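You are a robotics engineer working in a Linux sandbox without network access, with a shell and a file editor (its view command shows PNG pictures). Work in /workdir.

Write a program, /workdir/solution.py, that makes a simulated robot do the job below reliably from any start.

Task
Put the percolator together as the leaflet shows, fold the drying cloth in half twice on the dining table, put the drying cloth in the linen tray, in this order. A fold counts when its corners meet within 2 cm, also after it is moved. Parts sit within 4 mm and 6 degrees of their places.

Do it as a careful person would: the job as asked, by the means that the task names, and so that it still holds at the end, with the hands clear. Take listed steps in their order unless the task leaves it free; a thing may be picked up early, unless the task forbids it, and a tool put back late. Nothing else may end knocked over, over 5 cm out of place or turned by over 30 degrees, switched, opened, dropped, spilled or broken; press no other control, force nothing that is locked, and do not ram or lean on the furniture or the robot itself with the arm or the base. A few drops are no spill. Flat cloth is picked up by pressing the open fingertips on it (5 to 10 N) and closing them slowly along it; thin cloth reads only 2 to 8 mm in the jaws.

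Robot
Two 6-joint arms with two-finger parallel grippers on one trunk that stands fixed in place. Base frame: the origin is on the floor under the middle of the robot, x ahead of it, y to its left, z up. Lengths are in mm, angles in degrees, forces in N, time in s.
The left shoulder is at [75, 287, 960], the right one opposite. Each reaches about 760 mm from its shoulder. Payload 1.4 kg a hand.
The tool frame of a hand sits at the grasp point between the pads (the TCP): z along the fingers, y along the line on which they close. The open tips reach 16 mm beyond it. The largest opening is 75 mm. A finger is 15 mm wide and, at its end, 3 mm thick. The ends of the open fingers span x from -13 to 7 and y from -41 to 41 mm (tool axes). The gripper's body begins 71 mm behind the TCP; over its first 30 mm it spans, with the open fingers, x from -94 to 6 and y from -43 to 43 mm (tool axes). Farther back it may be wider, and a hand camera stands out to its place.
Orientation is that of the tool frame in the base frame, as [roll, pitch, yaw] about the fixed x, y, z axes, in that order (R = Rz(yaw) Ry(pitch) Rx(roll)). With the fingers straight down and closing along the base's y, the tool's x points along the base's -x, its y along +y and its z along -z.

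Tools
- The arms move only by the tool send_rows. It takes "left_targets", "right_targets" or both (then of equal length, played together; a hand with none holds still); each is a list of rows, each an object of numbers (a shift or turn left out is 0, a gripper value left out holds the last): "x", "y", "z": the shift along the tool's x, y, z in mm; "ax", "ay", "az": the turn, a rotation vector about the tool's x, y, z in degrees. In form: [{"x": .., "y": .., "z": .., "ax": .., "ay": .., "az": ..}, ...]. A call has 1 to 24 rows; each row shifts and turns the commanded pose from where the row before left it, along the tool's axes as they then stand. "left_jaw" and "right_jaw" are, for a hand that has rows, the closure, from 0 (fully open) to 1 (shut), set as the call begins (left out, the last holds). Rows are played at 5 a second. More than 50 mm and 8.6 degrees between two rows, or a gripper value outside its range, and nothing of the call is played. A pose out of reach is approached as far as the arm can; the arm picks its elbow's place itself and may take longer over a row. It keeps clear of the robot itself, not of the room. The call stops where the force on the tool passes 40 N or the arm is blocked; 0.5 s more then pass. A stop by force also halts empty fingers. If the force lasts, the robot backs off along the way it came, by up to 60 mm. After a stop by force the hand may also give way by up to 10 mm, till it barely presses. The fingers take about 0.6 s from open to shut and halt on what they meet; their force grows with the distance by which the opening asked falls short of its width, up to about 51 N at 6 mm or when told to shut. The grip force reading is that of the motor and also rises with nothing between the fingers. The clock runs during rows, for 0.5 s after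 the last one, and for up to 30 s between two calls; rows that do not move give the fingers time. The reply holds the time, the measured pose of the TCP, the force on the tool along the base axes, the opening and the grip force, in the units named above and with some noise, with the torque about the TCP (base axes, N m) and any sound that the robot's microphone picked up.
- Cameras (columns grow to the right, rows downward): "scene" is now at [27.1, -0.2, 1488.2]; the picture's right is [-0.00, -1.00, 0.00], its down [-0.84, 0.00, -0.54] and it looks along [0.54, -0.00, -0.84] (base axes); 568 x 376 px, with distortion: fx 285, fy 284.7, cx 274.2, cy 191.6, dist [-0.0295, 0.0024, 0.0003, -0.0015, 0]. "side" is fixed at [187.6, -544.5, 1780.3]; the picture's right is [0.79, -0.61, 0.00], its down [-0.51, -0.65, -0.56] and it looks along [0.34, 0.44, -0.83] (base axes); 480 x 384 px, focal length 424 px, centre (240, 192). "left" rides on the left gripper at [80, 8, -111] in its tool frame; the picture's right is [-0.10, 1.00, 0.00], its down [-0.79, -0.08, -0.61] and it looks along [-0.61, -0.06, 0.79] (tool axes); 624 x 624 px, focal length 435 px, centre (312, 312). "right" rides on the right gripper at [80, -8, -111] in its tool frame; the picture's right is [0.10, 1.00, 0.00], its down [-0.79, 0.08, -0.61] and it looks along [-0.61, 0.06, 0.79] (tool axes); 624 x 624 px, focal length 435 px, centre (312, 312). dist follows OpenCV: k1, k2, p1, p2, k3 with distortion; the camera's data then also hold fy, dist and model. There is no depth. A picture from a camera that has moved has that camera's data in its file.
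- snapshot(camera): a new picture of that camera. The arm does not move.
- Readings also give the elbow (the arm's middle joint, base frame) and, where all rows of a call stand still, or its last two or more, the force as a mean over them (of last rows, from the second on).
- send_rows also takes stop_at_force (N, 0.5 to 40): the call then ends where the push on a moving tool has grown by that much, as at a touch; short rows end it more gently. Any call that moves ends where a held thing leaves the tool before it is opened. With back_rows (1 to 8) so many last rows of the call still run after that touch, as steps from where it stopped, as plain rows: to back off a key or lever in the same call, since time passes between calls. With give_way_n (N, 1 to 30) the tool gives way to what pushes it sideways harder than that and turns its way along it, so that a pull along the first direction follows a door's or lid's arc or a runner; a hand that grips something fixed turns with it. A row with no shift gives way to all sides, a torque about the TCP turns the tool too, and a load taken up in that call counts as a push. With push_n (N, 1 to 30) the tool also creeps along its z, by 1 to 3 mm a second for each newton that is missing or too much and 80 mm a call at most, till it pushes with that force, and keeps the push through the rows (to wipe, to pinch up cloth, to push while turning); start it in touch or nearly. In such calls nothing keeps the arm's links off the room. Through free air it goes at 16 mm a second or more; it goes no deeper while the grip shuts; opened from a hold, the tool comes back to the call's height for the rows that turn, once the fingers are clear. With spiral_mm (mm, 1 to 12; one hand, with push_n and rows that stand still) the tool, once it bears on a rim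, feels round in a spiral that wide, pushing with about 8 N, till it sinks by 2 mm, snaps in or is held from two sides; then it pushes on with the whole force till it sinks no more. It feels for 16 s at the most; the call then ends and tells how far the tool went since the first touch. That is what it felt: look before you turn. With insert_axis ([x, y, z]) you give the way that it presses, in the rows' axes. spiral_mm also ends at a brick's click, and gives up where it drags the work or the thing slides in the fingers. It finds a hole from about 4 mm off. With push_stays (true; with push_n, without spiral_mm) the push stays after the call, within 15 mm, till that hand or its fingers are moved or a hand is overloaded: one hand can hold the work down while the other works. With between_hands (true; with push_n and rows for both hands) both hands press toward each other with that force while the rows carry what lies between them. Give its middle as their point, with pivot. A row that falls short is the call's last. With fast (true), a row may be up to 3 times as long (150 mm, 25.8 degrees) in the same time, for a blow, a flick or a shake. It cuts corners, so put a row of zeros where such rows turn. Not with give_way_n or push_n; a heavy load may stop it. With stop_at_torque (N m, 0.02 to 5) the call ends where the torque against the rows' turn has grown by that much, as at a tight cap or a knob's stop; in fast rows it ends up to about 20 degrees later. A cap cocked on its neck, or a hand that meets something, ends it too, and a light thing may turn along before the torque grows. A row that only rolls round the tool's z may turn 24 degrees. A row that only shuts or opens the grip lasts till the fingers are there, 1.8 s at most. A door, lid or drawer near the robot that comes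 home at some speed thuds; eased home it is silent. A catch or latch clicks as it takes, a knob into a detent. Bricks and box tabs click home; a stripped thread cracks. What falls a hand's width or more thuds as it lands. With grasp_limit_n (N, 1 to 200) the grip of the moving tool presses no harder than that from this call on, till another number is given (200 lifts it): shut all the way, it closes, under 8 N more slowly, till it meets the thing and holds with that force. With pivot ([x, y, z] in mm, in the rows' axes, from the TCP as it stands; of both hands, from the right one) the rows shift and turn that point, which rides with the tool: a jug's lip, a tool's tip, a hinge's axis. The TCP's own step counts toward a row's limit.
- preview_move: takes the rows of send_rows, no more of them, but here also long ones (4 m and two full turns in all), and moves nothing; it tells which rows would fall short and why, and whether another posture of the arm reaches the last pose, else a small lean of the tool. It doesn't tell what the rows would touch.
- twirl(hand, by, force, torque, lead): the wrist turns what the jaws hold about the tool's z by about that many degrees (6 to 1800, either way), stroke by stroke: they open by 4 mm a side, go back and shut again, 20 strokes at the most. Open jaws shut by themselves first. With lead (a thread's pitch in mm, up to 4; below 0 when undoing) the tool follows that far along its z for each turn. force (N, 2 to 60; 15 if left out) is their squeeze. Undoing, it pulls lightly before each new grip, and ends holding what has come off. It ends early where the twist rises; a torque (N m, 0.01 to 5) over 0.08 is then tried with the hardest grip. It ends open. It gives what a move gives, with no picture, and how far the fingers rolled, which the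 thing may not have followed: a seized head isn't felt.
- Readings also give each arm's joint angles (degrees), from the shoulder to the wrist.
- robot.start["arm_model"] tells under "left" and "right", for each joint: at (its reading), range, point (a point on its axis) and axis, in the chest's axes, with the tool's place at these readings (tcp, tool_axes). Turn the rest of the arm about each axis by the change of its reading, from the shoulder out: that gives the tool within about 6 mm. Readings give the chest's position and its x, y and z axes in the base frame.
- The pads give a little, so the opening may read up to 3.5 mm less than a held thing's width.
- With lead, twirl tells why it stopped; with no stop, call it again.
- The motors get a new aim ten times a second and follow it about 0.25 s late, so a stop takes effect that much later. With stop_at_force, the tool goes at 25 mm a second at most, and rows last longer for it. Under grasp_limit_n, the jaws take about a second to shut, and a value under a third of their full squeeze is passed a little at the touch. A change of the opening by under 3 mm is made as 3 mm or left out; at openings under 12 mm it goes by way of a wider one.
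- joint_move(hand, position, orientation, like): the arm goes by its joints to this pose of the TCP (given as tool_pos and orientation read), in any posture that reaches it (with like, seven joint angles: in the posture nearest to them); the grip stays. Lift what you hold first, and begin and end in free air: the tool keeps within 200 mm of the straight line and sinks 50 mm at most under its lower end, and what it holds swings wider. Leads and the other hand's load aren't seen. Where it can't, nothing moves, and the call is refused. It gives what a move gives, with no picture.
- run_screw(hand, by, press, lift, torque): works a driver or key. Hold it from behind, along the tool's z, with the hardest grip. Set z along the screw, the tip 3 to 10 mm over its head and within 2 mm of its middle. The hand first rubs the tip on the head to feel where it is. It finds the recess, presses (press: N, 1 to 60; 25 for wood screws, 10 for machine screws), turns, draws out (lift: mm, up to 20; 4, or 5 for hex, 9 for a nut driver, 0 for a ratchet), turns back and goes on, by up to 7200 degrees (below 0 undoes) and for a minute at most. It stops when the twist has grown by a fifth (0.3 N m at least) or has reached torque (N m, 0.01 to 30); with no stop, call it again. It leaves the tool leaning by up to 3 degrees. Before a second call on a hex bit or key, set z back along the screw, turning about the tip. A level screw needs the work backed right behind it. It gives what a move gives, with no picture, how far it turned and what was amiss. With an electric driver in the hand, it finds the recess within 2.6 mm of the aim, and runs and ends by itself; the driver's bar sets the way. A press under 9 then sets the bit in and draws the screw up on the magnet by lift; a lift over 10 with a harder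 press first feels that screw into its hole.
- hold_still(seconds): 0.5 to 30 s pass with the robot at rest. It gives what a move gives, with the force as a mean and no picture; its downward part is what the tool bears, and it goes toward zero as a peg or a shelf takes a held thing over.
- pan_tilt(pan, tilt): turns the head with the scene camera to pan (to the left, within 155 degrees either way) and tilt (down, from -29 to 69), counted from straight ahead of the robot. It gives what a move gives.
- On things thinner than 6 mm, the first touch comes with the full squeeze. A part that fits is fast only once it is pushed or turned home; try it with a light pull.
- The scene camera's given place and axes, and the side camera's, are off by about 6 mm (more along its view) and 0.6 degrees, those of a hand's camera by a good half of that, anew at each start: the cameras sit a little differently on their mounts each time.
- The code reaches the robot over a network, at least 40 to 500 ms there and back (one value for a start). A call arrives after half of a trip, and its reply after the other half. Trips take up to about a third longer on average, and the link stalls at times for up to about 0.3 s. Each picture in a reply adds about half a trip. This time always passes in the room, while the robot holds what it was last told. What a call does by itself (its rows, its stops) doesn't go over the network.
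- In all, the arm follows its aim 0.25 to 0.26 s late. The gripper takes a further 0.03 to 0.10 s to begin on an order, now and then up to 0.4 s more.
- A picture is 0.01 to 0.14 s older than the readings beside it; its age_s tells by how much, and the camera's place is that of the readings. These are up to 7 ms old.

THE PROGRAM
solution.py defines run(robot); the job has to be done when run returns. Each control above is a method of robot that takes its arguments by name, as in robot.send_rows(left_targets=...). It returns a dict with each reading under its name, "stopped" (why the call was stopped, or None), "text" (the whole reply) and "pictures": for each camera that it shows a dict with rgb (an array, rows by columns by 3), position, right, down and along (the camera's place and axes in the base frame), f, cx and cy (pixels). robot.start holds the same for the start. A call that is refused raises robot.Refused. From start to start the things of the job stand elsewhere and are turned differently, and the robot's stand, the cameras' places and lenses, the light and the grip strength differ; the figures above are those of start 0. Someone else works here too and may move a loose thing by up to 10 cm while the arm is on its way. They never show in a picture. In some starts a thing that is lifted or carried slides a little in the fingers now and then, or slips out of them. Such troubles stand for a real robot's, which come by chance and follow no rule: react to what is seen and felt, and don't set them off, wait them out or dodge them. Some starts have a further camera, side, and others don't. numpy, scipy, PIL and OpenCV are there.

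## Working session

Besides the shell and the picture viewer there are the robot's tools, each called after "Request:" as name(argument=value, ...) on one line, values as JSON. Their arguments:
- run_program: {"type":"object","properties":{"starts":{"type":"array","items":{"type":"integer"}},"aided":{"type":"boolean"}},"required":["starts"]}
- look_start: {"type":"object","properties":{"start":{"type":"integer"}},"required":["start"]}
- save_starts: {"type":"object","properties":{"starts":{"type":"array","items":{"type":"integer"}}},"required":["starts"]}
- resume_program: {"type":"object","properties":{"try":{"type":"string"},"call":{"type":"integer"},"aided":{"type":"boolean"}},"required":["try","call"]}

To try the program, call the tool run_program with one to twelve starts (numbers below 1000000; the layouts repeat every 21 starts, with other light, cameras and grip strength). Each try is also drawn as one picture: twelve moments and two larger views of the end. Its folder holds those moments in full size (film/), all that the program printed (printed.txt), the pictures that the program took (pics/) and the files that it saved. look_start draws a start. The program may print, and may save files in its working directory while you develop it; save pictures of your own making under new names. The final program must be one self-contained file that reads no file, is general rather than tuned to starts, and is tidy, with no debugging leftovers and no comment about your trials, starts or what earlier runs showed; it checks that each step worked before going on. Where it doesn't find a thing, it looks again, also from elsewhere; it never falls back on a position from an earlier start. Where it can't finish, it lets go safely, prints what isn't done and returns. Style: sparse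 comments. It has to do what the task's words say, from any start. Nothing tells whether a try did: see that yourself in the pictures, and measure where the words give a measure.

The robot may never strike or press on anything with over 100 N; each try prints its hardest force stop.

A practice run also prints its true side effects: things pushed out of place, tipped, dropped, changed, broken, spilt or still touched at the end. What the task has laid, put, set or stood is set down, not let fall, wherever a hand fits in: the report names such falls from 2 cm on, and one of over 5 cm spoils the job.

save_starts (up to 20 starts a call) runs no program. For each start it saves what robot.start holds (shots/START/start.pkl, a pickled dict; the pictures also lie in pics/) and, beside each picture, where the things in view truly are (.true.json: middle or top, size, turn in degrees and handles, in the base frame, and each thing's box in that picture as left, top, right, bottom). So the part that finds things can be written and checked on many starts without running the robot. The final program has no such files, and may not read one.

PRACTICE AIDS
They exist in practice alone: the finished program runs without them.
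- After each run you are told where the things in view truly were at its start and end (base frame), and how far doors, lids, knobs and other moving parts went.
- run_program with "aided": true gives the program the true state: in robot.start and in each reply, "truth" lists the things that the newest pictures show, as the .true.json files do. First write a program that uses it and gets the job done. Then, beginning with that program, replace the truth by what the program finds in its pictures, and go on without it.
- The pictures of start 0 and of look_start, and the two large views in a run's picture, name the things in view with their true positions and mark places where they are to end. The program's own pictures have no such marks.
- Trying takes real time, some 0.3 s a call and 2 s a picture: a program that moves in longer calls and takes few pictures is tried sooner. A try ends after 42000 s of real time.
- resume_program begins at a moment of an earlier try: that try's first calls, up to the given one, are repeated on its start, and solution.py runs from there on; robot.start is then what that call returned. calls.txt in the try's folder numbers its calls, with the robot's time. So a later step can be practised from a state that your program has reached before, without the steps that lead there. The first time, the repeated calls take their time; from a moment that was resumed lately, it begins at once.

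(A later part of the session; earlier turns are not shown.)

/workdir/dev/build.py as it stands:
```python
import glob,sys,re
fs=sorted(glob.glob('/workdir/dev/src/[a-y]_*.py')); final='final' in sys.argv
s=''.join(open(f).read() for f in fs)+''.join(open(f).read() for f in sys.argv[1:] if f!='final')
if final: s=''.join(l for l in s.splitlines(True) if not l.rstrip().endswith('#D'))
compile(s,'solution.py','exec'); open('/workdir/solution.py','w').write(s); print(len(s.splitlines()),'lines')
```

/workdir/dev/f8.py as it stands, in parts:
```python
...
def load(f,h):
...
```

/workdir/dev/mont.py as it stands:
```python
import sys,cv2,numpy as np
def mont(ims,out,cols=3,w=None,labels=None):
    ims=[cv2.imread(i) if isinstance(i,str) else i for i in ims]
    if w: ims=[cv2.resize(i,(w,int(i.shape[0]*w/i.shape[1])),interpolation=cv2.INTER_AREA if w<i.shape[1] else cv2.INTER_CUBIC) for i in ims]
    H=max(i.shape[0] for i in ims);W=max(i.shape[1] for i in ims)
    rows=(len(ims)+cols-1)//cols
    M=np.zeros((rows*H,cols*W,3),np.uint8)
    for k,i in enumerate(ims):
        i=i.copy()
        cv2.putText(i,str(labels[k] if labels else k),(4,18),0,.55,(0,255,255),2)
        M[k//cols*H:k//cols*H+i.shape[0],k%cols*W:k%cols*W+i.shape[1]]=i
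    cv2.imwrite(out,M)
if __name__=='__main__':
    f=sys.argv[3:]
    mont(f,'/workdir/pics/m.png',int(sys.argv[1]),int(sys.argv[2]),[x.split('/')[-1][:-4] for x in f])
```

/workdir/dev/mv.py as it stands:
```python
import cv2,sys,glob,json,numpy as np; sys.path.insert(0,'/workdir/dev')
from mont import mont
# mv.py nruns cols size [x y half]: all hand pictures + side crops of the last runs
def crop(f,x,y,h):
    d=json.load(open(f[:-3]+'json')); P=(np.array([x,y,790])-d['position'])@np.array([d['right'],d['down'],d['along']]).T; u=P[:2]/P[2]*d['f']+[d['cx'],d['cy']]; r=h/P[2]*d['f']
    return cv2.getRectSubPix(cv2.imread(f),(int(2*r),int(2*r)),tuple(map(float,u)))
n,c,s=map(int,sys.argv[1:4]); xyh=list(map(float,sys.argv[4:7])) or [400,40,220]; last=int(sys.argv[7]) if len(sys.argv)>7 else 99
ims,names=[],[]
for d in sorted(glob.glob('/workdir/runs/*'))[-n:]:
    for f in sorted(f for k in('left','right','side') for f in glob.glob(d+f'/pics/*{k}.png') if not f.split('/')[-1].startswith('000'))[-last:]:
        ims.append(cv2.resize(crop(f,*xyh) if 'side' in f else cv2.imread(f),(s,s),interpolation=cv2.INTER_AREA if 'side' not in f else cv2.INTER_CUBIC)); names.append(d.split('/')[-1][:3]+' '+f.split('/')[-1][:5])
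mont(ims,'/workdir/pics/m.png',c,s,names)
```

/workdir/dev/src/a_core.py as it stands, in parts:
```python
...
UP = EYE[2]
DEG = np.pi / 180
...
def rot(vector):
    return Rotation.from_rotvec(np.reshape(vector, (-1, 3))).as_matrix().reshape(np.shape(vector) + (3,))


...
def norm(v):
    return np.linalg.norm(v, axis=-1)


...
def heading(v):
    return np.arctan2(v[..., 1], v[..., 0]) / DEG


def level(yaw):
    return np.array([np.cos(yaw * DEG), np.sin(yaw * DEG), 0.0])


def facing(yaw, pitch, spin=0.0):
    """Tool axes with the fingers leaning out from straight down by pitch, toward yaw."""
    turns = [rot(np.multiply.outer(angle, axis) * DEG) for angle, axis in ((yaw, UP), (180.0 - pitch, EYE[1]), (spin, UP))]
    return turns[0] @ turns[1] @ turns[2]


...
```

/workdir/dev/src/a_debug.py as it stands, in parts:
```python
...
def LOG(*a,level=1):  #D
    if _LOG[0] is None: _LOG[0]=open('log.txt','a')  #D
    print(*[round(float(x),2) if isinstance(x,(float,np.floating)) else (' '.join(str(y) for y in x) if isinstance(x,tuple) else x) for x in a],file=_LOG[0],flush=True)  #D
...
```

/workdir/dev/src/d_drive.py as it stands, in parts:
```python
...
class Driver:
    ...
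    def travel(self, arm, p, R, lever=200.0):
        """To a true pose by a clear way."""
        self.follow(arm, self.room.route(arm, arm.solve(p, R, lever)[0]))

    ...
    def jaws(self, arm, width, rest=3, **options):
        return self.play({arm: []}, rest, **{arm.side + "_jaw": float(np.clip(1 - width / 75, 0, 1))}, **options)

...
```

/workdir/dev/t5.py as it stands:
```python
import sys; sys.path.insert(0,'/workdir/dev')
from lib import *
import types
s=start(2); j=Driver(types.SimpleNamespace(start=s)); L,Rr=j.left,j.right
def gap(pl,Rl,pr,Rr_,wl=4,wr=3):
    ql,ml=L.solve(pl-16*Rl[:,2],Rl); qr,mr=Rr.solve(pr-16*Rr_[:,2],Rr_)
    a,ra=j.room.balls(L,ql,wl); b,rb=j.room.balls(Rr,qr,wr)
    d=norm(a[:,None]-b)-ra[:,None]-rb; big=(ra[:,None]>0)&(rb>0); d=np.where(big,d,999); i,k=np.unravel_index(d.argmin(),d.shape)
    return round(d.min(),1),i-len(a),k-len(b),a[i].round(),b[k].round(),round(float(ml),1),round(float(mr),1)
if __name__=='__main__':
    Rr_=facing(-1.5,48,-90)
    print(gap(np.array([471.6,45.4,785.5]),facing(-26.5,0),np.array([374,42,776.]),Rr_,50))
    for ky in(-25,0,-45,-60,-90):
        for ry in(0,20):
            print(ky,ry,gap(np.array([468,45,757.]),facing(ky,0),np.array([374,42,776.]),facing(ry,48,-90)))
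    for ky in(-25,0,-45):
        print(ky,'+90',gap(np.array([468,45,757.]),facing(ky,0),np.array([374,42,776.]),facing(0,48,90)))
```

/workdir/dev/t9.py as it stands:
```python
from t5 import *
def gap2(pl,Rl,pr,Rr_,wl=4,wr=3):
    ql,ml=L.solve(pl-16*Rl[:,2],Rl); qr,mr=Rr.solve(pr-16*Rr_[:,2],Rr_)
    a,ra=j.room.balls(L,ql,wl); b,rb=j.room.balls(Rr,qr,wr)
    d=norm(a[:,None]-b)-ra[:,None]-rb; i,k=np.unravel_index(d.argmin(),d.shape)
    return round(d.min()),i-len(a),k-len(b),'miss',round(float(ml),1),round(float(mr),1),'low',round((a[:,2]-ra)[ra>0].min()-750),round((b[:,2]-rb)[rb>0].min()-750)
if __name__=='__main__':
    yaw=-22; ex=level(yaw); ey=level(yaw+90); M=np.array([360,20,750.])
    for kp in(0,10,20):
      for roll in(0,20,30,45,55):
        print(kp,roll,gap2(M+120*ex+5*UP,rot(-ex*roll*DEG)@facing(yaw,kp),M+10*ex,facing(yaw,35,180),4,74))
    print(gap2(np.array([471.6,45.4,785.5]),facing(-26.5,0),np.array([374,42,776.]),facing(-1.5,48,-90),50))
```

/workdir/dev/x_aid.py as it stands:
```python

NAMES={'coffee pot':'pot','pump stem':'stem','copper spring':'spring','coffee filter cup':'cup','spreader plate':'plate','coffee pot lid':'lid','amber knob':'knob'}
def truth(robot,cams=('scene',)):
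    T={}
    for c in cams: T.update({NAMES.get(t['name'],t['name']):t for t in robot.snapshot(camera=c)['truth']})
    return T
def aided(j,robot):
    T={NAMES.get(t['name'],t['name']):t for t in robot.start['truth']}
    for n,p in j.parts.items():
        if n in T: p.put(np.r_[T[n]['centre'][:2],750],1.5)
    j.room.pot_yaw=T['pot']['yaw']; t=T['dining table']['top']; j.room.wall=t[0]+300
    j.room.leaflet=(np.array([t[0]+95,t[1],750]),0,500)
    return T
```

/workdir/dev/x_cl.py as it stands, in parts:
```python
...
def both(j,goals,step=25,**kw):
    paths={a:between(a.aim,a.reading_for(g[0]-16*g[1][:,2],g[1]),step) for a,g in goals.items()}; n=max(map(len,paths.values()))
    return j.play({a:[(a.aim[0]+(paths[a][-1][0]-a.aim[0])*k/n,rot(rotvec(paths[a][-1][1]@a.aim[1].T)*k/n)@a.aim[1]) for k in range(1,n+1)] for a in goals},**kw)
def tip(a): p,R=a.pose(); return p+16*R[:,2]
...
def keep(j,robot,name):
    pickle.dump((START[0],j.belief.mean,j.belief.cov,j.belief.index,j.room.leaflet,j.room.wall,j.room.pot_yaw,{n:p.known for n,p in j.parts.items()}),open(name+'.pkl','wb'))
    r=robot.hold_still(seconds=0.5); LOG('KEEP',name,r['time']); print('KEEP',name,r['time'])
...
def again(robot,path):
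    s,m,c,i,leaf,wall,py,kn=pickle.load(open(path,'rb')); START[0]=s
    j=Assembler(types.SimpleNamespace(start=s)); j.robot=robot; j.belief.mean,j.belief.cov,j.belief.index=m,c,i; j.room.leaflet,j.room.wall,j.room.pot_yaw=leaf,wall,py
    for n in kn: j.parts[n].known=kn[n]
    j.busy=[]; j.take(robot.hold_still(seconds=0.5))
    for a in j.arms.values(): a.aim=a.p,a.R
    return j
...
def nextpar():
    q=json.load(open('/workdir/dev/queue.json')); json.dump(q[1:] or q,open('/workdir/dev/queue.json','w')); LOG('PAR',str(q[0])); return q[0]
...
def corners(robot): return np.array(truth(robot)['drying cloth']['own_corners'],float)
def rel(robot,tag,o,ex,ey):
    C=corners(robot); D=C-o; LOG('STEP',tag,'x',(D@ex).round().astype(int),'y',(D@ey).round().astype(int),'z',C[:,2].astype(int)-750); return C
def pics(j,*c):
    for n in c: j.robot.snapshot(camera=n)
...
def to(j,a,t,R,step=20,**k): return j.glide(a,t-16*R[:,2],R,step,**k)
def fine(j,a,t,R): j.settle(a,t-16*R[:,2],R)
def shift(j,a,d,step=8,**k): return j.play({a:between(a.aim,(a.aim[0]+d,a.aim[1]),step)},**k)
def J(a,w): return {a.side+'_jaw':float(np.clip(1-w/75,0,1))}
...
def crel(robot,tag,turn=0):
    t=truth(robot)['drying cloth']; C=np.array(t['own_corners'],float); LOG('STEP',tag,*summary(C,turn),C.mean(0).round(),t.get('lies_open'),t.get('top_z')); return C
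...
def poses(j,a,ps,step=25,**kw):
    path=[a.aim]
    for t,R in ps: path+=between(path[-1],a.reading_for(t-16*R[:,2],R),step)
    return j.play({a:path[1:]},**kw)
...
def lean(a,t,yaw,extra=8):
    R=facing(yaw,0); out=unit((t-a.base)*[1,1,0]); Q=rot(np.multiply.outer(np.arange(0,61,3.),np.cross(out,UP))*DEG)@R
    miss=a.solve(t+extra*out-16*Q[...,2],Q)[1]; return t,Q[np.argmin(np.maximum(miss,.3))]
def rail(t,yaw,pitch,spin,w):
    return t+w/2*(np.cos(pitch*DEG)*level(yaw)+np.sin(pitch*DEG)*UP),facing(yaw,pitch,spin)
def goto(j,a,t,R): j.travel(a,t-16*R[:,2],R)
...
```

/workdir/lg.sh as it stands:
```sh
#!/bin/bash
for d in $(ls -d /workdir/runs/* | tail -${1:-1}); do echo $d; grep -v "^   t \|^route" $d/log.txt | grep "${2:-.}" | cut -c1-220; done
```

```bash
cd /workdir && ./lg.sh 2 "SHORT\|STEP\|RESULT" ; python3 dev/mv.py 2 5 300 420 100 220
```

```text
/workdir/runs/082_start2
STEP start 16 [[-5, -7], [1, 3], [-2, 1], [6, 3]] [1, 3, 4, 5] [437. -18. 753.] 0.27 776.0
STEP in 9.0 9.0 5.0 0.8 3.4 2.7 16 [[-5, -7], [1, 3], [-2, 1], [6, 3]] [1, 3, 4, 5] [437. -18. 753.] 0.27 776.0
STEP held 3.3 29 [[-7, -10], [-1, -1], [-3, -2], [11, 12]] [1, 3, 4, 3] [439. -16. 753.] 0.26 783.0
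STEP hang 51 [[0, 8], [11, 12], [-16, -14], [5, -6]] [36, 59, 25, 71] [456.  67. 798.] 0.09 994.0
STEP hang 54 [[3, 6], [10, 7], [-16, -15], [3, 1]] [46, 71, 39, 87] [526. 452. 811.] 0.1 999.0
STEP 10 180 66 [[5, 21], [14, 15], [-21, -38], [3, 2]] [8, 24, 23, 39] [548. 451. 774.] 0.13 954.0
STEP 75 115 64 [[5, 23], [8, 8], [-16, -35], [3, 5]] [8, 11, 25, 24] [548. 446. 767.] 0.21 886.0
STEP 200 12 58 [[4, 18], [8, 3], [-21, -34], [9, 14]] [8, 11, 8, 13] [487. 458. 760.] 0.26 793.0
STEP RESULT 59 [[4, 19], [8, 3], [-21, -35], [10, 13]] [8, 10, 8, 13] [488. 458. 760.] 0.26 793.0
/workdir/runs/083_start2
STEP start 16 [[-5, -7], [1, 3], [-2, 1], [6, 3]] [1, 3, 4, 5] [437. -18. 753.] 0.27 776.0
STEP in 7.0 7.0 5.0 1.1 2.7 1.8 16 [[-5, -7], [1, 3], [-2, 1], [6, 3]] [1, 3, 4, 5] [437. -18. 753.] 0.27 776.0
STEP held 3.3 28 [[-8, -9], [-1, 0], [-3, -1], [12, 10]] [1, 3, 4, 3] [433. -27. 753.] 0.26 782.0
STEP hang 56 [[0, 6], [11, 8], [-19, -13], [8, -1]] [38, 59, 27, 75] [450.  53. 800.] 0.08 996.0
STEP hang 55 [[5, 7], [10, 7], [-19, -14], [5, 0]] [51, 71, 42, 90] [526. 446. 814.] 0.1 1003.0
STEP 10 180 47 [[3, 14], [10, 10], [-19, -25], [5, 2]] [8, 20, 8, 37] [524. 448. 768.] 0.11 955.0
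STEP 75 115 37 [[7, 7], [9, 5], [-15, -22], [-1, 10]] [8, 10, 8, 11] [525. 444. 759.] 0.19 887.0
STEP 200 12 45 [[4, 0], [11, 6], [-20, -22], [5, 16]] [8, 9, 8, 11] [493. 446. 759.] 0.27 793.0
STEP RESULT 46 [[5, 1], [11, 6], [-21, -22], [5, 15]] [8, 9, 8, 11] [493. 445. 759.] 0.29 783.0
```

View /workdir/pics/m.png

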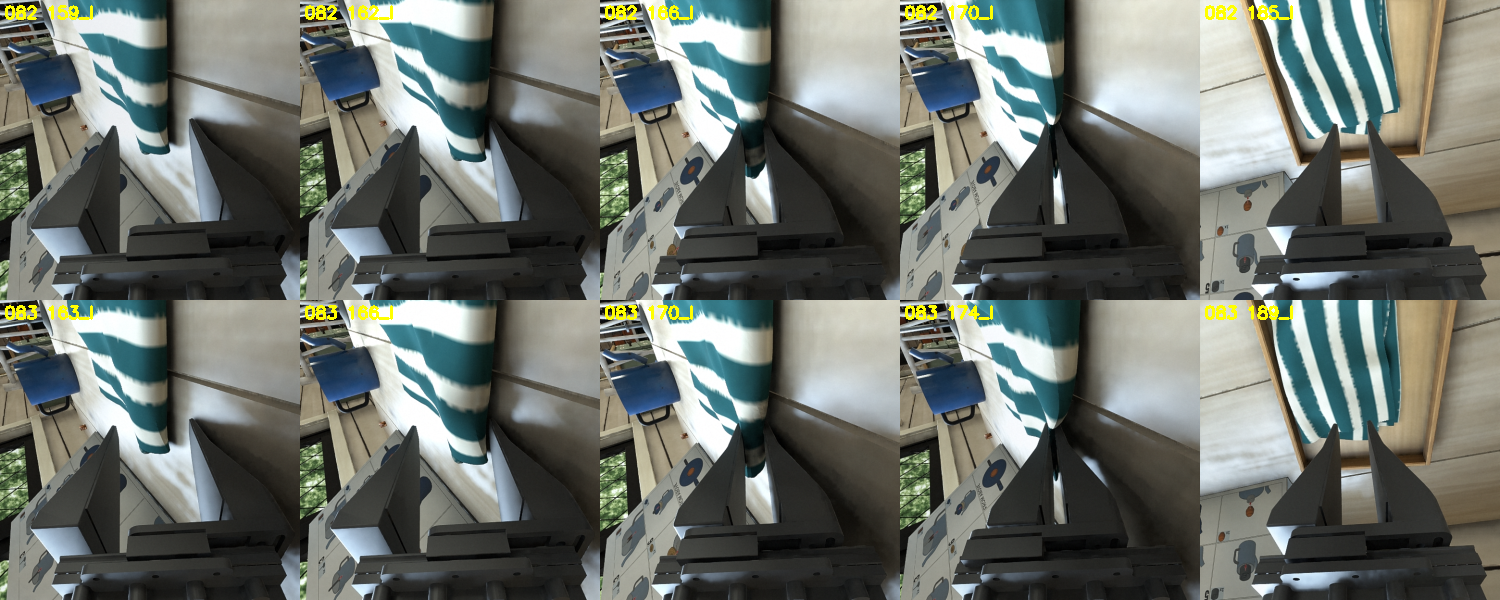

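```bash
cd /workdir
cat > dev/x24.py <<'EOF'
def pin(j,a,at,R,depth=8):
    j.jaws(a,0); goto(j,a,at+40*UP,R); to(j,a,at+20*UP,R,10); fine(j,a,at+20*UP,R); shift(j,a,-(20+depth)*UP,6,rest=2); LOG('STEP pin',(tip(a)-at).round(),a.force)
def run(robot):
    j=again(robot,'/workdir/runs/081_start2/quarter.pkl'); L,Rr=j.left,j.right; P=nextpar(); Y=87
    C=crel(robot,'start',Y-90); V=lambda x,y,z=0: np.array([x,y,750.+z]); T=V(417,411); tx=level(-9); a=level(Y); b=level(Y+90); p=P['p']; w=P['w']; h=Y-180; O=V(437,-18)
    E=V(415,179,0)+P['b']*b; j.jaws(L,w); goto(j,L,*rail(E+20*a+50*UP,h,p,-90,w))
    pin(j,Rr,O+P['pa']*a+P['pb']*b+4*UP,facing(60,35))
    poses(j,L,[rail(E+20*a+8*UP,h,p,-90,w)],10); fine(j,L,*rail(E+20*a+8*UP,h,p,-90,w)); E=E-P['z']*UP
    poses(j,L,[rail(E+20*a,h,p,-90,w)],4); pics(j,'left')
    for d in (10,25,P['d']):
        poses(j,L,[rail(E-d*a,h,p,-90,w)],5); crel(robot,('in',*(tip(L)-rail(E-d*a,h,p,-90,w)[0]).round(),*L.force),Y-90); pics(j,'left')
    E=E-d*a
    for x in (32,24,16,8,0):
        poses(j,L,[rail(E-a*P['s']*(1-x/32)+P['rise']*UP*(1-x/32),h,p,-90,max(x,3))],rest=1 if x else 6,grasp_limit_n=40,**J(L,x))
    crel(robot,('held',L.width),Y-90); pics(j,'left'); t=tip(L); shift(j,Rr,60*UP-20*a,15);  crel(robot,'unpinned',Y-90); j.travel(Rr,np.array([250,-400,1000.]),facing(0,10))
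    poses(j,L,[(t+80*UP-15*a,facing(h,45,-90)),(t+230*UP-90*a,facing(h,30,-90))]); crel(robot,'hang',Y-90)
    A=T+8*UP+95*tx; poses(j,L,[(A+230*UP,facing(-9,45,-90))]); crel(robot,'hang',81)
    for s,k in((10,170),(75,105),(185,12)): poses(j,L,[(A-s*tx+k*UP,facing(-9,35,-90))]); crel(robot,(s,k),81)
    j.jaws(L,20,rest=5); shift(j,L,30*UP-25*tx,15); shift(j,L,70*UP,15); poses(j,L,[lean(L,T+170*UP-20*tx,-9)]); pics(j,'left'); crel(robot,'RESULT',81)
EOF
echo '[{"p":60,"w":55,"d":40,"s":0,"rise":4,"z":5,"b":0,"pa":40,"pb":40}]' > dev/queue.json
python3 dev/build.py dev/x_aid.py dev/x_cl.py dev/x24.py
```

```text
1175 lines
```

Request:
resume_program(try="081_start2", call=122, aided=true)

```text
start 2: the program ran to its end; ended at 198 s after 48 calls; force stops 1, the hardest at 40 N; side effects: none; picture: runs/084_start2/film.png
truly, at the start (base frame, mm): coffee pot middle [456.0, -267.0, 807.0], turned -1.0 degrees; pump stem middle [338.0, -400.0, 815.0], turned 165.0 degrees; copper spring middle [645.0, -360.0, 760.0], turned 36.0 degrees; coffee filter cup middle [234.0, -426.0, 770.0], turned -76.0 degrees; spreader plate middle [266.0, -219.0, 757.0], turned 1.0 degrees; coffee pot lid middle [470.0, -401.0, 773.0], turned -155.0 degrees; amber knob middle [236.0, -337.0, 765.0], turned 2.0 degrees; drying cloth middle [375.0, 41.0, 751.0], its own corners [[226.0, -164.0, 751.0], [508.0, -166.0, 751.0], [517.0, 237.0, 751.0], [235.0, 239.0, 751.0]], 100% lying open; dining table top [471.0, 30.0, 750.0], turned -90.0 degrees; linen tray top [417.0, 411.0, 757.0], turned -99.0 degrees; leaflet middle [666.0, 38.0, 883.0], turned -87.0 degrees
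truly, at the end (base frame, mm): coffee pot middle [456.0, -267.0, 807.0], turned -1.0 degrees; pump stem middle [338.0, -400.0, 815.0], turned 165.0 degrees; copper spring middle [645.0, -360.0, 760.0], turned 36.0 degrees; coffee filter cup middle [234.0, -426.0, 770.0], turned -76.0 degrees; spreader plate middle [266.0, -219.0, 757.0], turned 1.0 degrees; coffee pot lid middle [470.0, -401.0, 773.0], turned -155.0 degrees; amber knob middle [236.0, -337.0, 765.0], turned 2.0 degrees; drying cloth middle [383.0, 399.0, 770.0], its own corners [[477.0, 453.0, 758.0], [471.0, 455.0, 760.0], [475.0, 455.0, 762.0], [469.0, 459.0, 763.0]], 22% lying open; dining table top [471.0, 30.0, 750.0], turned -90.0 degrees; linen tray top [417.0, 411.0, 757.0], turned -99.0 degrees; linen tray middle [417.0, 411.0, 765.0], turned -99.0 degrees
```

```bash
cd /workdir && ./lg.sh 1 "SHORT\|STEP\|RESULT" ; python3 dev/mv.py 1 3 400 420 100 220
```

```text
/workdir/runs/084_start2
STEP start 16 [[-5, -7], [1, 3], [-2, 1], [6, 3]] [1, 3, 4, 5] [437. -18. 753.] 0.27 776.0
STEP pin [7. 7. 5.] [-1.7 -2.2  3.8]
STEP in 7.0 17.0 10.0 -0.3 8.8 10.2 17 [[-5, -7], [1, 2], [-1, 1], [6, 4]] [1, 3, 6, 10] [446.  -9. 755.] 0.26 778.0
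STEP in 12.0 6.0 9.0 0.7 12.0 11.6 18 [[-5, -7], [0, 2], [-2, 1], [6, 4]] [1, 3, 6, 10] [446.  -9. 755.] 0.26 779.0
STEP in 13.0 -1.0 9.0 2.4 13.8 13.6 18 [[-5, -7], [0, 2], [-2, 1], [6, 4]] [1, 3, 6, 10] [446.  -9. 755.] 0.25 787.0
STEP held 5.4 24 [[-7, -9], [0, 1], [-2, -1], [9, 9]] [1, 3, 4, 5] [448.  -6. 753.] 0.25 783.0
STEP unpinned 24 [[-7, -10], [0, 1], [-2, 0], [9, 9]] [1, 3, 4, 5] [448.  -6. 753.] 0.25 783.0
STEP hang 31 [[-3, 10], [4, 3], [0, -4], [-2, -8]] [73, 87, 88, 98] [451.  41. 836.] 0.12 1015.0
STEP hang 38 [[-5, 13], [4, 3], [1, -4], [0, -12]] [89, 105, 107, 118] [523. 433. 855.] 0.13 1023.0
STEP 10 170 33 [[-2, 11], [3, 4], [2, -5], [-3, -10]] [29, 43, 45, 55] [514. 438. 793.] 0.13 969.0
STEP 75 105 33 [[0, 23], [0, -6], [2, -9], [-2, -8]] [8, 8, 16, 19] [524. 439. 763.] 0.19 901.0
STEP 185 12 11 [[-1, -4], [0, 2], [-1, -2], [2, 4]] [8, 10, 11, 13] [472. 454. 760.] 0.21 816.0
STEP RESULT 11 [[-2, -4], [-1, 2], [0, -2], [3, 4]] [8, 10, 12, 13] [473. 456. 761.] 0.22 804.0
```

View /workdir/pics/m.png

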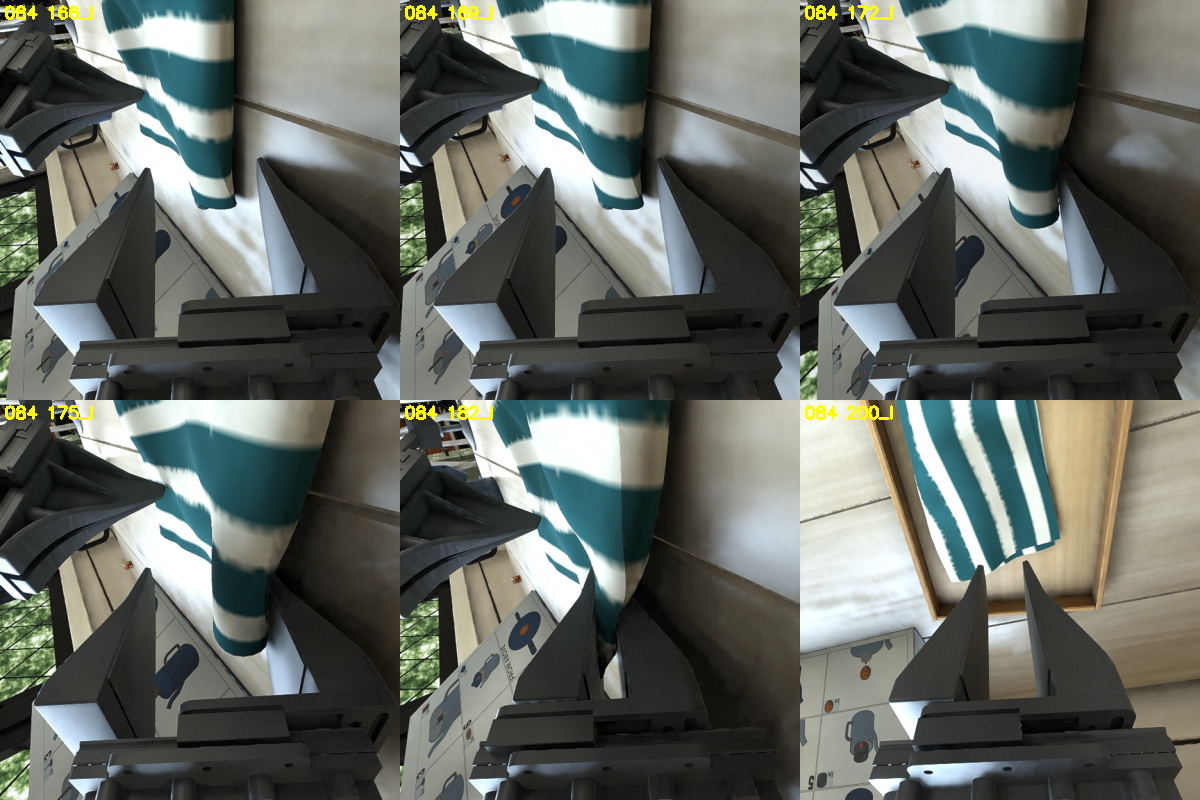

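```bash
cd /workdir && grep -n "force\|block" runs/084_start2/log.txt | head -3; grep -B3 -A2 "force" runs/084_start2/log.txt | head -12
cat > dev/x22.py <<'EOF'
def run(robot):
    j=again(robot,'/workdir/runs/079_start2/turned.pkl'); L,Rr=j.left,j.right
    C=corners(robot); O=np.r_[C[:2].mean(0)[:2],750]; Y=84; a=level(Y); b=level(Y+90); t=tip(L)
    poses(j,L,[(t,facing(-100,20))]); C=rel(robot,'lean',O,a,b); pics(j,'left')
    H=C[2:].mean(0); R=facing(78,60); g=H+30*level(80)+22*UP; j.jaws(Rr,75)
    goto(j,Rr,g-90*level(80)+10*UP,R); to(j,Rr,g,R,10); fine(j,Rr,g,R); rel(robot,'in',O,a,b); pics(j,'left')
    j.jaws(Rr,30,rest=2); j.jaws(Rr,0,rest=6,grasp_limit_n=40); rel(robot,('clamped',Rr.width,*((tip(Rr)-O)@np.c_[a,b,UP]).round()),O,a,b); pics(j,'left'); keep(j,robot,'clamped')
    def pose(al,bl,zl,lp,lr,ar,br,zr,p,s):
        both(j,{L:(O+al*a+bl*b+zl*UP,rot(-a*lr*DEG)@facing(Y-180,lp)),Rr:(O+ar*a+br*b+zr*UP,facing(75,p,s))},20)
        C=rel(robot,(al,zl,L.width,Rr.width,round(norm(tip(L)-tip(Rr)))),O,a,b); pics(j,'left'); LOG('STEP in tool',((C[2:]-tip(Rr))@Rr.pose()[1]).round().tolist())
    pose(180,100,165,20,20,160,15,95,55,-30)
    pose(165,130,135,15,40,145,20,115,50,-65)
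    pose(110,130,100,15,40,88,20,90,50,-70)
    pose(65,130,50,15,40,42,20,45,50,-70); pics(j,'right')
    j.jaws(L,20,rest=5); shift(j,L,30*UP+15*b,15); poses(j,L,[(O+110*a+110*b+90*UP,rot(-a*30*DEG)@facing(Y-180,25))]); rel(robot,'L off',O,a,b); pics(j,'left')
    to(j,Rr,O+18*a+20*b+14*UP,facing(75,50,-70),8); rel(robot,'down',O,a,b); pics(j,'left')
    j.jaws(Rr,12,rest=5); shift(j,Rr,-40*a+3*UP,8); rel(robot,'R off',O,a,b); shift(j,Rr,80*UP-10*a,20); pics(j,'left'); crel(robot,'RESULT',Y-90)
EOF
python3 dev/build.py dev/x_aid.py dev/x_cl.py dev/x22.py
```

```text
23:   t 166.0 stopped in row 2 (left hand): the force on the tool passed its limit at 40 N (the readings are from after the stop); the commanded pose is now the measured one l [424.3 135.8 786.9] [-0.8  0.3 -0.5] 47.7
STEP in 12.0 6.0 9.0 0.7 12.0 11.6 18 [[-5, -7], [0, 2], [-2, 1], [6, 4]] [1, 3, 6, 10] [446.  -9. 755.] 0.26 779.0
   t 164.8  l [425.  139.  785.2] [ 2.4 13.8 13.6] 54.6
STEP in 13.0 -1.0 9.0 2.4 13.8 13.6 18 [[-5, -7], [0, 2], [-2, 1], [6, 4]] [1, 3, 6, 10] [446.  -9. 755.] 0.25 787.0
   t 166.0 stopped in row 2 (left hand): the force on the tool passed its limit at 40 N (the readings are from after the stop); the commanded pose is now the measured one l [424.3 135.8 786.9] [-0.8  0.3 -0.5] 47.7
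   t 167.2  l [420.3 143.6 772.8] [ 1.3 -0.6  2.4] 23.4
   t 168.2  l [418.9 145.8 769. ] [ 0.2 -2.   3.3] 16.2
1173 lines
```

Request:
resume_program(try="079_start2", call=62, aided=true)

```text
start 2: the program ran to its end; ended at 123 s after 46 calls; force stops 0; side effects: none; picture: runs/085_start2/film.png
truly, at the start (base frame, mm): coffee pot middle [456.0, -267.0, 807.0], turned -1.0 degrees; pump stem middle [338.0, -400.0, 815.0], turned 165.0 degrees; copper spring middle [645.0, -360.0, 760.0], turned 36.0 degrees; coffee filter cup middle [234.0, -426.0, 770.0], turned -76.0 degrees; spreader plate middle [266.0, -219.0, 757.0], turned 1.0 degrees; coffee pot lid middle [470.0, -401.0, 773.0], turned -155.0 degrees; amber knob middle [236.0, -337.0, 765.0], turned 2.0 degrees; drying cloth middle [375.0, 41.0, 751.0], its own corners [[226.0, -164.0, 751.0], [508.0, -166.0, 751.0], [517.0, 237.0, 751.0], [235.0, 239.0, 751.0]], 100% lying open; dining table top [471.0, 30.0, 750.0], turned -90.0 degrees; linen tray top [417.0, 411.0, 757.0], turned -99.0 degrees; leaflet middle [666.0, 38.0, 883.0], turned -87.0 degrees
truly, at the end (base frame, mm): coffee pot middle [456.0, -267.0, 807.0], turned -1.0 degrees; pump stem middle [338.0, -400.0, 815.0], turned 165.0 degrees; copper spring middle [645.0, -360.0, 760.0], turned 36.0 degrees; coffee filter cup middle [234.0, -426.0, 770.0], turned -76.0 degrees; spreader plate middle [266.0, -219.0, 757.0], turned 1.0 degrees; coffee pot lid middle [470.0, -401.0, 773.0], turned -155.0 degrees; amber knob middle [236.0, -337.0, 765.0], turned 2.0 degrees; drying cloth middle [380.0, 72.0, 756.0], its own corners [[431.0, -24.0, 751.0], [438.0, -13.0, 753.0], [443.0, -33.0,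 751.0], [454.0, -28.0, 756.0]], 28% lying open; dining table top [471.0, 30.0, 750.0], turned -90.0 degrees; linen tray top [417.0, 411.0, 757.0], turned -99.0 degrees; leaflet middle [666.0, 38.0, 883.0], turned -87.0 degrees; linen tray middle [417.0, 411.0, 765.0], turned -99.0 degrees
KEEP clamped 102.1
```

```bash
cd /workdir && ./lg.sh 1 "SHORT\|STEP\|RESULT" ; python3 dev/mv.py 1 4 390 420 100 220
```

```text
/workdir/runs/085_start2
STEP lean x [ -5   5 151 131] y [ 3 -3 43 22] z [ 1  3 67 64]
STEP in x [ -5   5 150 130] y [ 3 -3 43 22] z [ 1  3 68 64]
STEP clamped 2.7 170.0 31.0 86.0 x [ -5   5 139 136] y [ 3 -3 33 30] z [ 1  3 73 64]
STEP 180 165 2.1 2.7 97 x [ -4   7 136 135] y [ 3 -3 19 13] z [ 1  3 89 83]
STEP in tool [[25.0, 3.0, -19.0], [33.0, -0.0, -16.0]]
STEP 165 135 2.1 2.7 104 x [ -4   8 122 123] y [ 3 -3 16  9] z [  1   3 109 107]
STEP in tool [[24.0, 4.0, -19.0], [30.0, 2.0, -16.0]]
STEP 110 100 2.1 2.7 106 x [-4  8 61 61] y [ 3 -3 11  4] z [ 1  3 87 85]
STEP in tool [[22.0, 4.0, -19.0], [29.0, 2.0, -16.0]]
STEP 65 50 2.1 2.7 105 x [-4  7 11 12] y [ 3 -3 12  5] z [ 1  3 44 42]
STEP in tool [[23.0, 3.0, -20.0], [29.0, 1.0, -17.0]]
STEP L off x [-4  7  6  5] y [  3  -3 -10 -17] z [ 1  3 54 52]
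STEP down x [-4  8 -6 -6] y [  3  -2  -5 -12] z [ 1  3 27 25]
STEP R off x [ -4   8 -12  -5] y [  3  -3 -10 -20] z [1 3 1 6]
STEP RESULT 24 [[-10, -1], [-5, 11], [2, -8], [13, -2]] [1, 3, 1, 6] [442. -24. 753.] 0.28 774.0
```

View /workdir/pics/m.png

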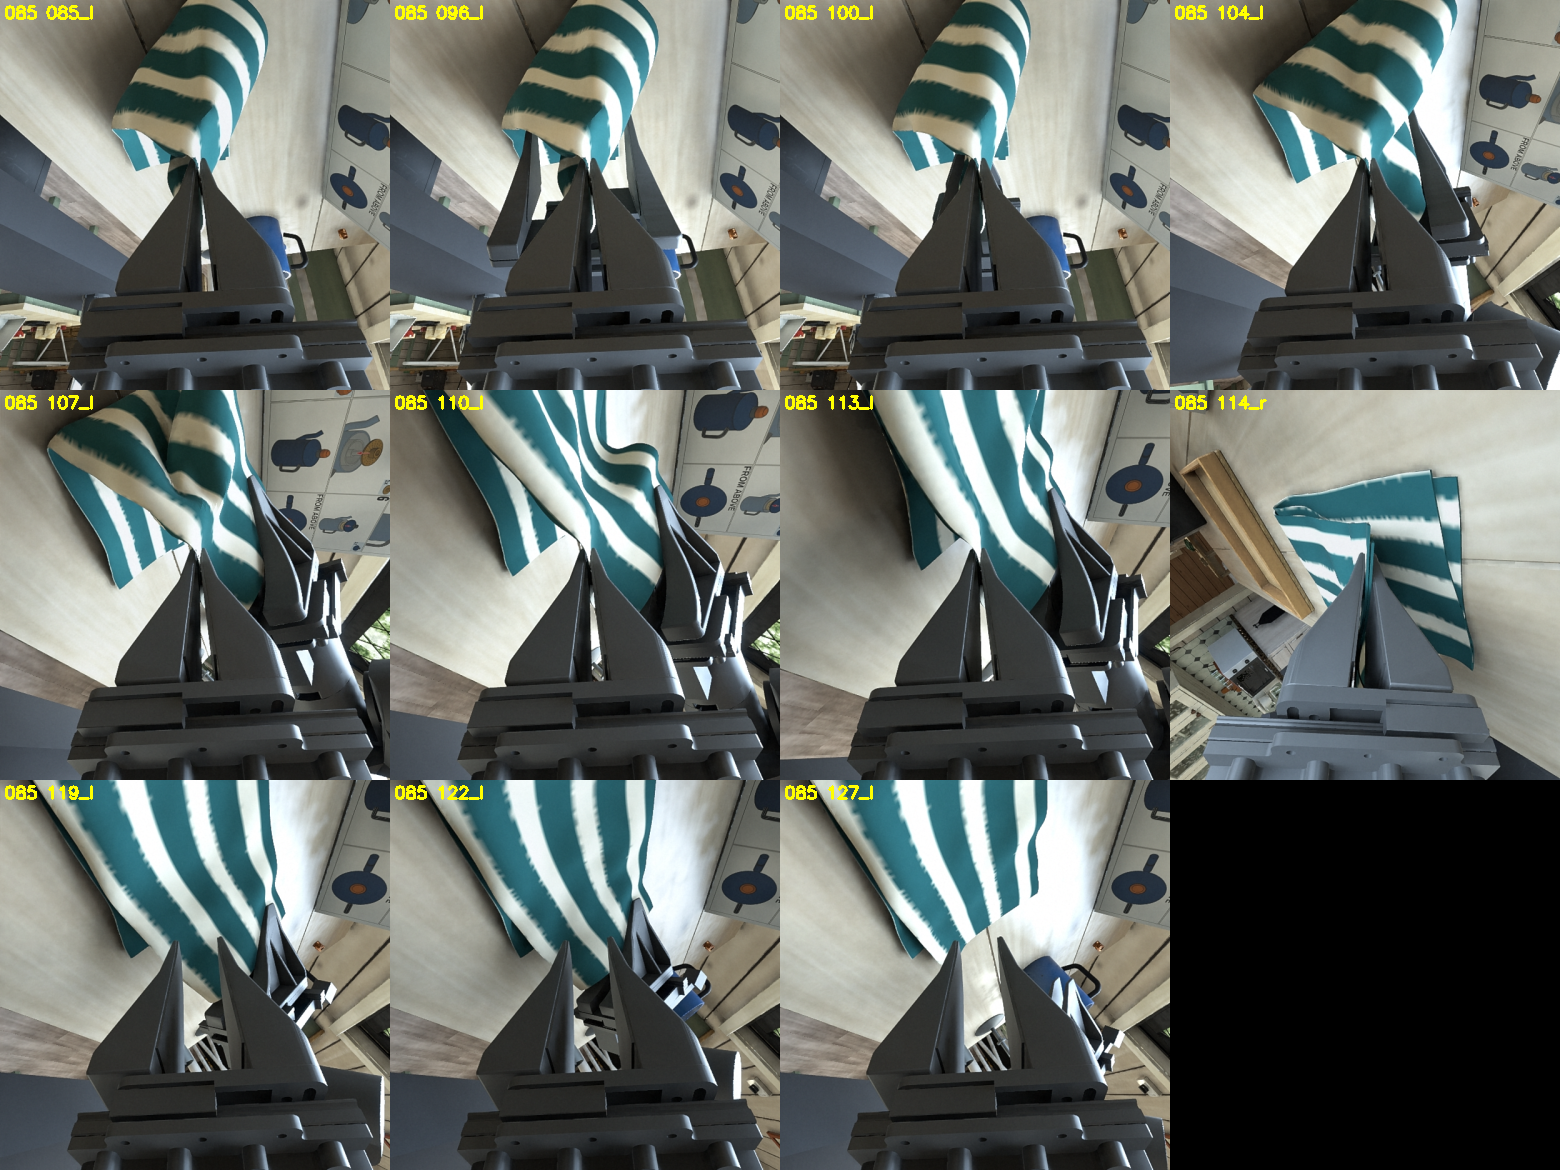

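```bash
cd /workdir
cat > dev/sv.py <<'EOF'
import cv2,sys,glob,json,numpy as np; sys.path.insert(0,'/workdir/dev')
from mont import mont
# sv.py run cols size x y half first last: scene crops
def crop(f,x,y,h):
    d=json.load(open(f[:-3]+'json')); P=(np.array([x,y,790])-d['position'])@np.array([d['right'],d['down'],d['along']]).T; u=P[:2]/P[2]*d['f']+[d['cx'],d['cy']]; r=h/P[2]*d['f']
    return cv2.getRectSubPix(cv2.imread(f),(int(2*r),int(2*r)),tuple(map(float,u)))
c,s,x,y,h,a,b=map(int,sys.argv[2:9]); d=glob.glob('/workdir/runs/'+sys.argv[1]+'*')[0]
fs=sorted(glob.glob(d+'/pics/*scene.png'))[a:b]
mont([cv2.resize(crop(f,x,y,h),(s,s),interpolation=cv2.INTER_CUBIC) for f in fs],'/workdir/pics/m.png',c,s,[f.split('/')[-1][:3] for f in fs])
EOF
python3 dev/sv.py 085 4 360 420 60 170 -9 -1
```

```text
(no output)
```

View /workdir/pics/m.png

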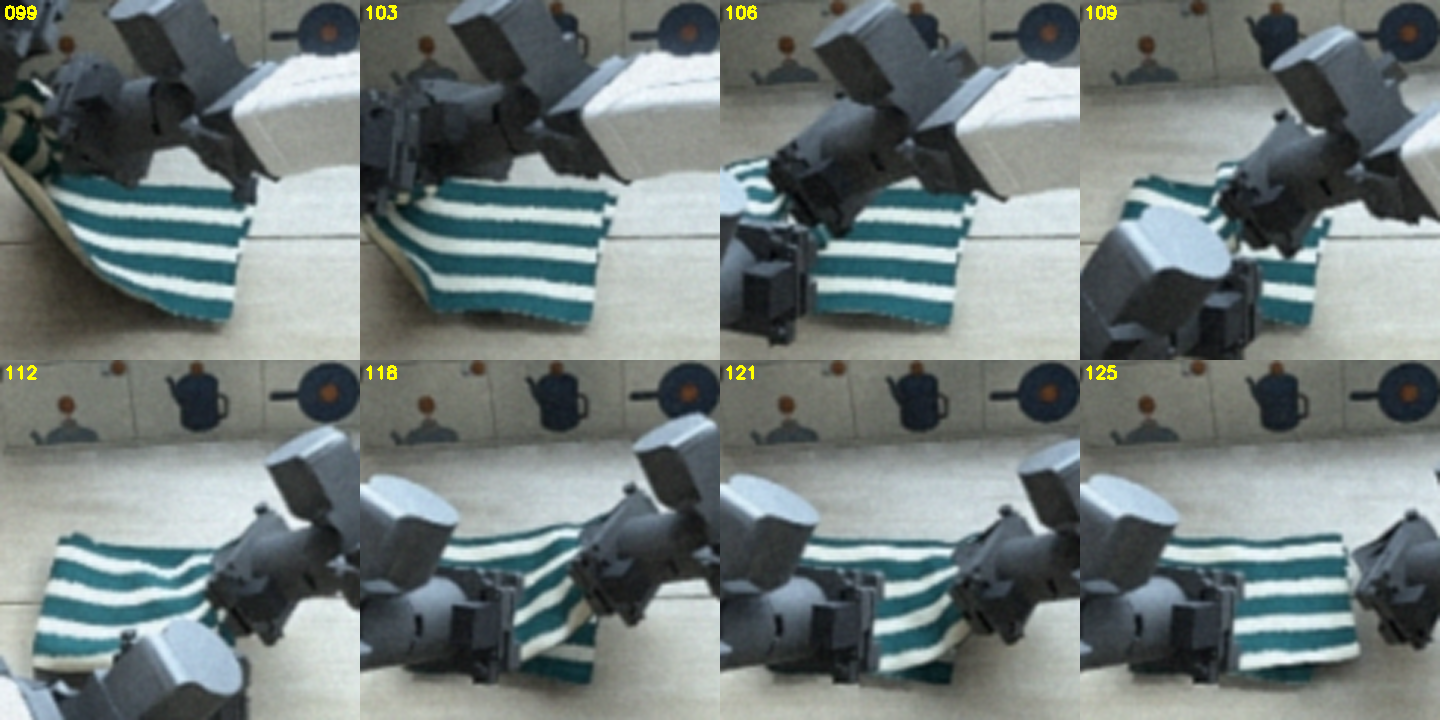

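```bash
cd /workdir/dev && cat > t10.py <<'EOF'
from t9 import *
V=lambda x,y,z=0: np.array([x,y,750.+z])
Y=84; a=level(Y); b=level(Y+90)
for O in(V(434,-20),V(434,90)):
 for tw in(24,):
  F=facing(Y-tw,90,-90)
  for tau in(35,42,50):
    out=[]
    for sg in(10,20,30):
        R=rot((tau*b+sg*a)*DEG)@F
        g=gap2(O+45*a+115*b+22*UP,rot(-a*40*DEG)@facing(Y-180,20),O+15*a+17*b+10*UP,R,3,3)
        out.append((round(heading(R[:,2])),round(np.arccos(-R[2,2])/DEG),g[0],g[4],g[5],g[8]))
    print(tw,tau,out)
 F=facing(Y-24,90,-90)
 for tau,sg in((35,0),(35,15),(45,10)):
  R=rot((tau*b+sg*a)*DEG)@F
  print(tau,sg,[gap2(O+180*a+90*b+165*UP,rot(-a*lr*DEG)@facing(Y-180,lp),O+150*a+15*b+105*UP,R,3,3)[0:6:5] for lp,lr in((20,10),(20,20),(30,10),(30,20),(20,30))])
EOF
python3 t10.py
```

```text
24 35 [(58, 54, 15, 0.0, 0.0, 18), (62, 50, 23, 0.0, 0.0, 32), (67, 46, 28, 0.0, 0.0, 39)]
24 42 [(56, 48, 11, 0.0, 0.0, 25), (61, 44, 19, 0.0, 0.0, 42), (67, 40, 28, 0.0, 0.0, 49)]
24 50 [(53, 41, 9, 0.0, 0.0, 32), (58, 36, 16, 0.0, 0.0, 50), (66, 32, 25, 0.0, 0.0, 59)]
35 0 [(25, 0.0), (25, 0.0), (43, 0.0), (41, 0.0), (25, 0.0)]
35 15 [(10, 0.0), (9, 0.0), (23, 0.0), (21, 0.0), (12, 0.0)]
45 10 [(-9, 0.0), (-12, 0.0), (8, 0.0), (7, 0.0), (-3, 0.0)]
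24 35 [(58, 54, 15, 0.0, 0.0, 18), (62, 50, 23, 0.0, 0.0, 32), (67, 46, 28, 0.0, 0.0, 39)]
24 42 [(56, 48, 11, 0.0, 0.0, 25), (61, 44, 19, 0.0, 0.0, 42), (67, 40, 28, 0.0, 0.0, 49)]
24 50 [(53, 41, 9, 0.0, 0.0, 32), (58, 36, 16, 0.0, 0.0, 50), (66, 32, 25, 0.0, 0.0, 59)]
35 0 [(23, 0.0), (22, 0.0), (43, 0.0), (41, 0.0), (23, 0.0)]
35 15 [(7, 0.0), (6, 0.0), (23, 0.0), (21, 0.0), (10, 0.0)]
45 10 [(-13, 0.0), (-15, 0.0), (4, 0.0), (4, 0.0), (-9, 0.0)]
```

```bash
cd /workdir && cat > dev/x22.py <<'EOF'
def run(robot):
    j=again(robot,'/workdir/runs/079_start2/turned.pkl'); L,Rr=j.left,j.right
    C=corners(robot); O=np.r_[C[:2].mean(0)[:2],750]; Y=85; a=level(Y); b=level(Y+90); t=tip(L)
    poses(j,L,[(t+8*UP,facing(-100,20))]); C=rel(robot,'lean',O,a,b)
    H=C[2:].mean(0); R=facing(80,63); g=H+22*level(80)+17*UP; j.jaws(Rr,75)
    goto(j,Rr,g-90*level(80)+10*UP,R); to(j,Rr,g,R,10); fine(j,Rr,g,R); rel(robot,'in',O,a,b)
    j.jaws(Rr,30,rest=2); j.jaws(Rr,0,rest=6,grasp_limit_n=40); rel(robot,('clamped',Rr.width,*((tip(Rr)-O)@np.c_[a,b,UP]).round()),O,a,b); keep(j,robot,'clamped')
    F=facing(Y-22,90,-90)
    def pose(al,bl,zl,lp,lr,ar,br,zr,tau,sg):
        both(j,{L:(O+al*a+bl*b+zl*UP,rot(-a*lr*DEG)@facing(Y-180,lp)),Rr:(O+ar*a+br*b+zr*UP,rot((tau*b+sg*a)*DEG)@F)},20)
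        C=rel(robot,(al,zl,L.width,Rr.width,round(norm(tip(L)-tip(Rr)))),O,a,b); pics(j,'left'); LOG('STEP in tool',((C[2:]-tip(Rr))@Rr.pose()[1]).round().tolist(),'R',((tip(Rr)-O)@np.c_[a,b,UP]).round(),'L',((tip(L)-O)@np.c_[a,b,UP]).round())
    pose(188,70,178,25,10,155,15,100,15,55)
    pose(180,85,165,30,10,150,15,105,35,0)
    pose(165,110,135,28,35,138,15,112,35,10)
    pose(110,115,100,28,45,82,15,88,35,20)
    pose(65,115,50,28,45,36,15,42,35,22)
    pose(45,115,22,28,45,16,15,14,35,22); pics(j,'right')
    j.jaws(L,20,rest=5); shift(j,L,30*UP+15*b,15); poses(j,L,[(O+110*a+40*b+110*UP,rot(-a*10*DEG)@facing(Y-180,20))]); rel(robot,'L off',O,a,b); pics(j,'left')
    j.jaws(Rr,12,rest=5); shift(j,Rr,-40*level(62)+3*UP,8); rel(robot,'R off',O,a,b); shift(j,Rr,80*UP-10*a,20); poses(j,L,[lean(L,O+20*a+70*b+130*UP,Y-180)]);  pics(j,'left'); crel(robot,'RESULT',Y-90)
EOF
python3 dev/build.py dev/x_aid.py dev/x_cl.py dev/x22.py
```

```text
1175 lines
```

Request:
resume_program(try="079_start2", call=62, aided=true)

```text
start 2: the program ran to its end; ended at 128 s after 47 calls; force stops 0; side effects: none; picture: runs/086_start2/film.png
truly, at the start (base frame, mm): coffee pot middle [456.0, -267.0, 807.0], turned -1.0 degrees; pump stem middle [338.0, -400.0, 815.0], turned 165.0 degrees; copper spring middle [645.0, -360.0, 760.0], turned 36.0 degrees; coffee filter cup middle [234.0, -426.0, 770.0], turned -76.0 degrees; spreader plate middle [266.0, -219.0, 757.0], turned 1.0 degrees; coffee pot lid middle [470.0, -401.0, 773.0], turned -155.0 degrees; amber knob middle [236.0, -337.0, 765.0], turned 2.0 degrees; drying cloth middle [375.0, 41.0, 751.0], its own corners [[226.0, -164.0, 751.0], [508.0, -166.0, 751.0], [517.0, 237.0, 751.0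], [235.0, 239.0, 751.0]], 100% lying open; dining table top [471.0, 30.0, 750.0], turned -90.0 degrees; linen tray top [417.0, 411.0, 757.0], turned -99.0 degrees; leaflet middle [666.0, 38.0, 883.0], turned -87.0 degrees
truly, at the end (base frame, mm): coffee pot middle [456.0, -267.0, 807.0], turned -1.0 degrees; pump stem middle [338.0, -400.0, 815.0], turned 165.0 degrees; copper spring middle [645.0, -360.0, 760.0], turned 36.0 degrees; coffee filter cup middle [234.0, -426.0, 770.0], turned -76.0 degrees; spreader plate middle [266.0, -219.0, 757.0], turned 1.0 degrees; coffee pot lid middle [470.0, -401.0, 773.0], turned -155.0 degrees; amber knob middle [236.0, -337.0, 765.0], turned 2.0 degrees; drying cloth middle [376.0, 79.0, 757.0], its own corners [[431.0, -25.0, 751.0], [438.0, -15.0, 753.0], [430.0, -17.0, 755.0], [437.0, -16.0, 756.0]], 27% lying open; dining table top [471.0, 30.0, 750.0], turned -90.0 degrees; linen tray top [417.0, 411.0, 757.0], turned -99.0 degrees; leaflet middle [666.0, 38.0, 883.0], turned -87.0 degrees; linen tray middle [417.0, 411.0, 765.0], turned -99.0 degrees
KEEP clamped 101.9
```

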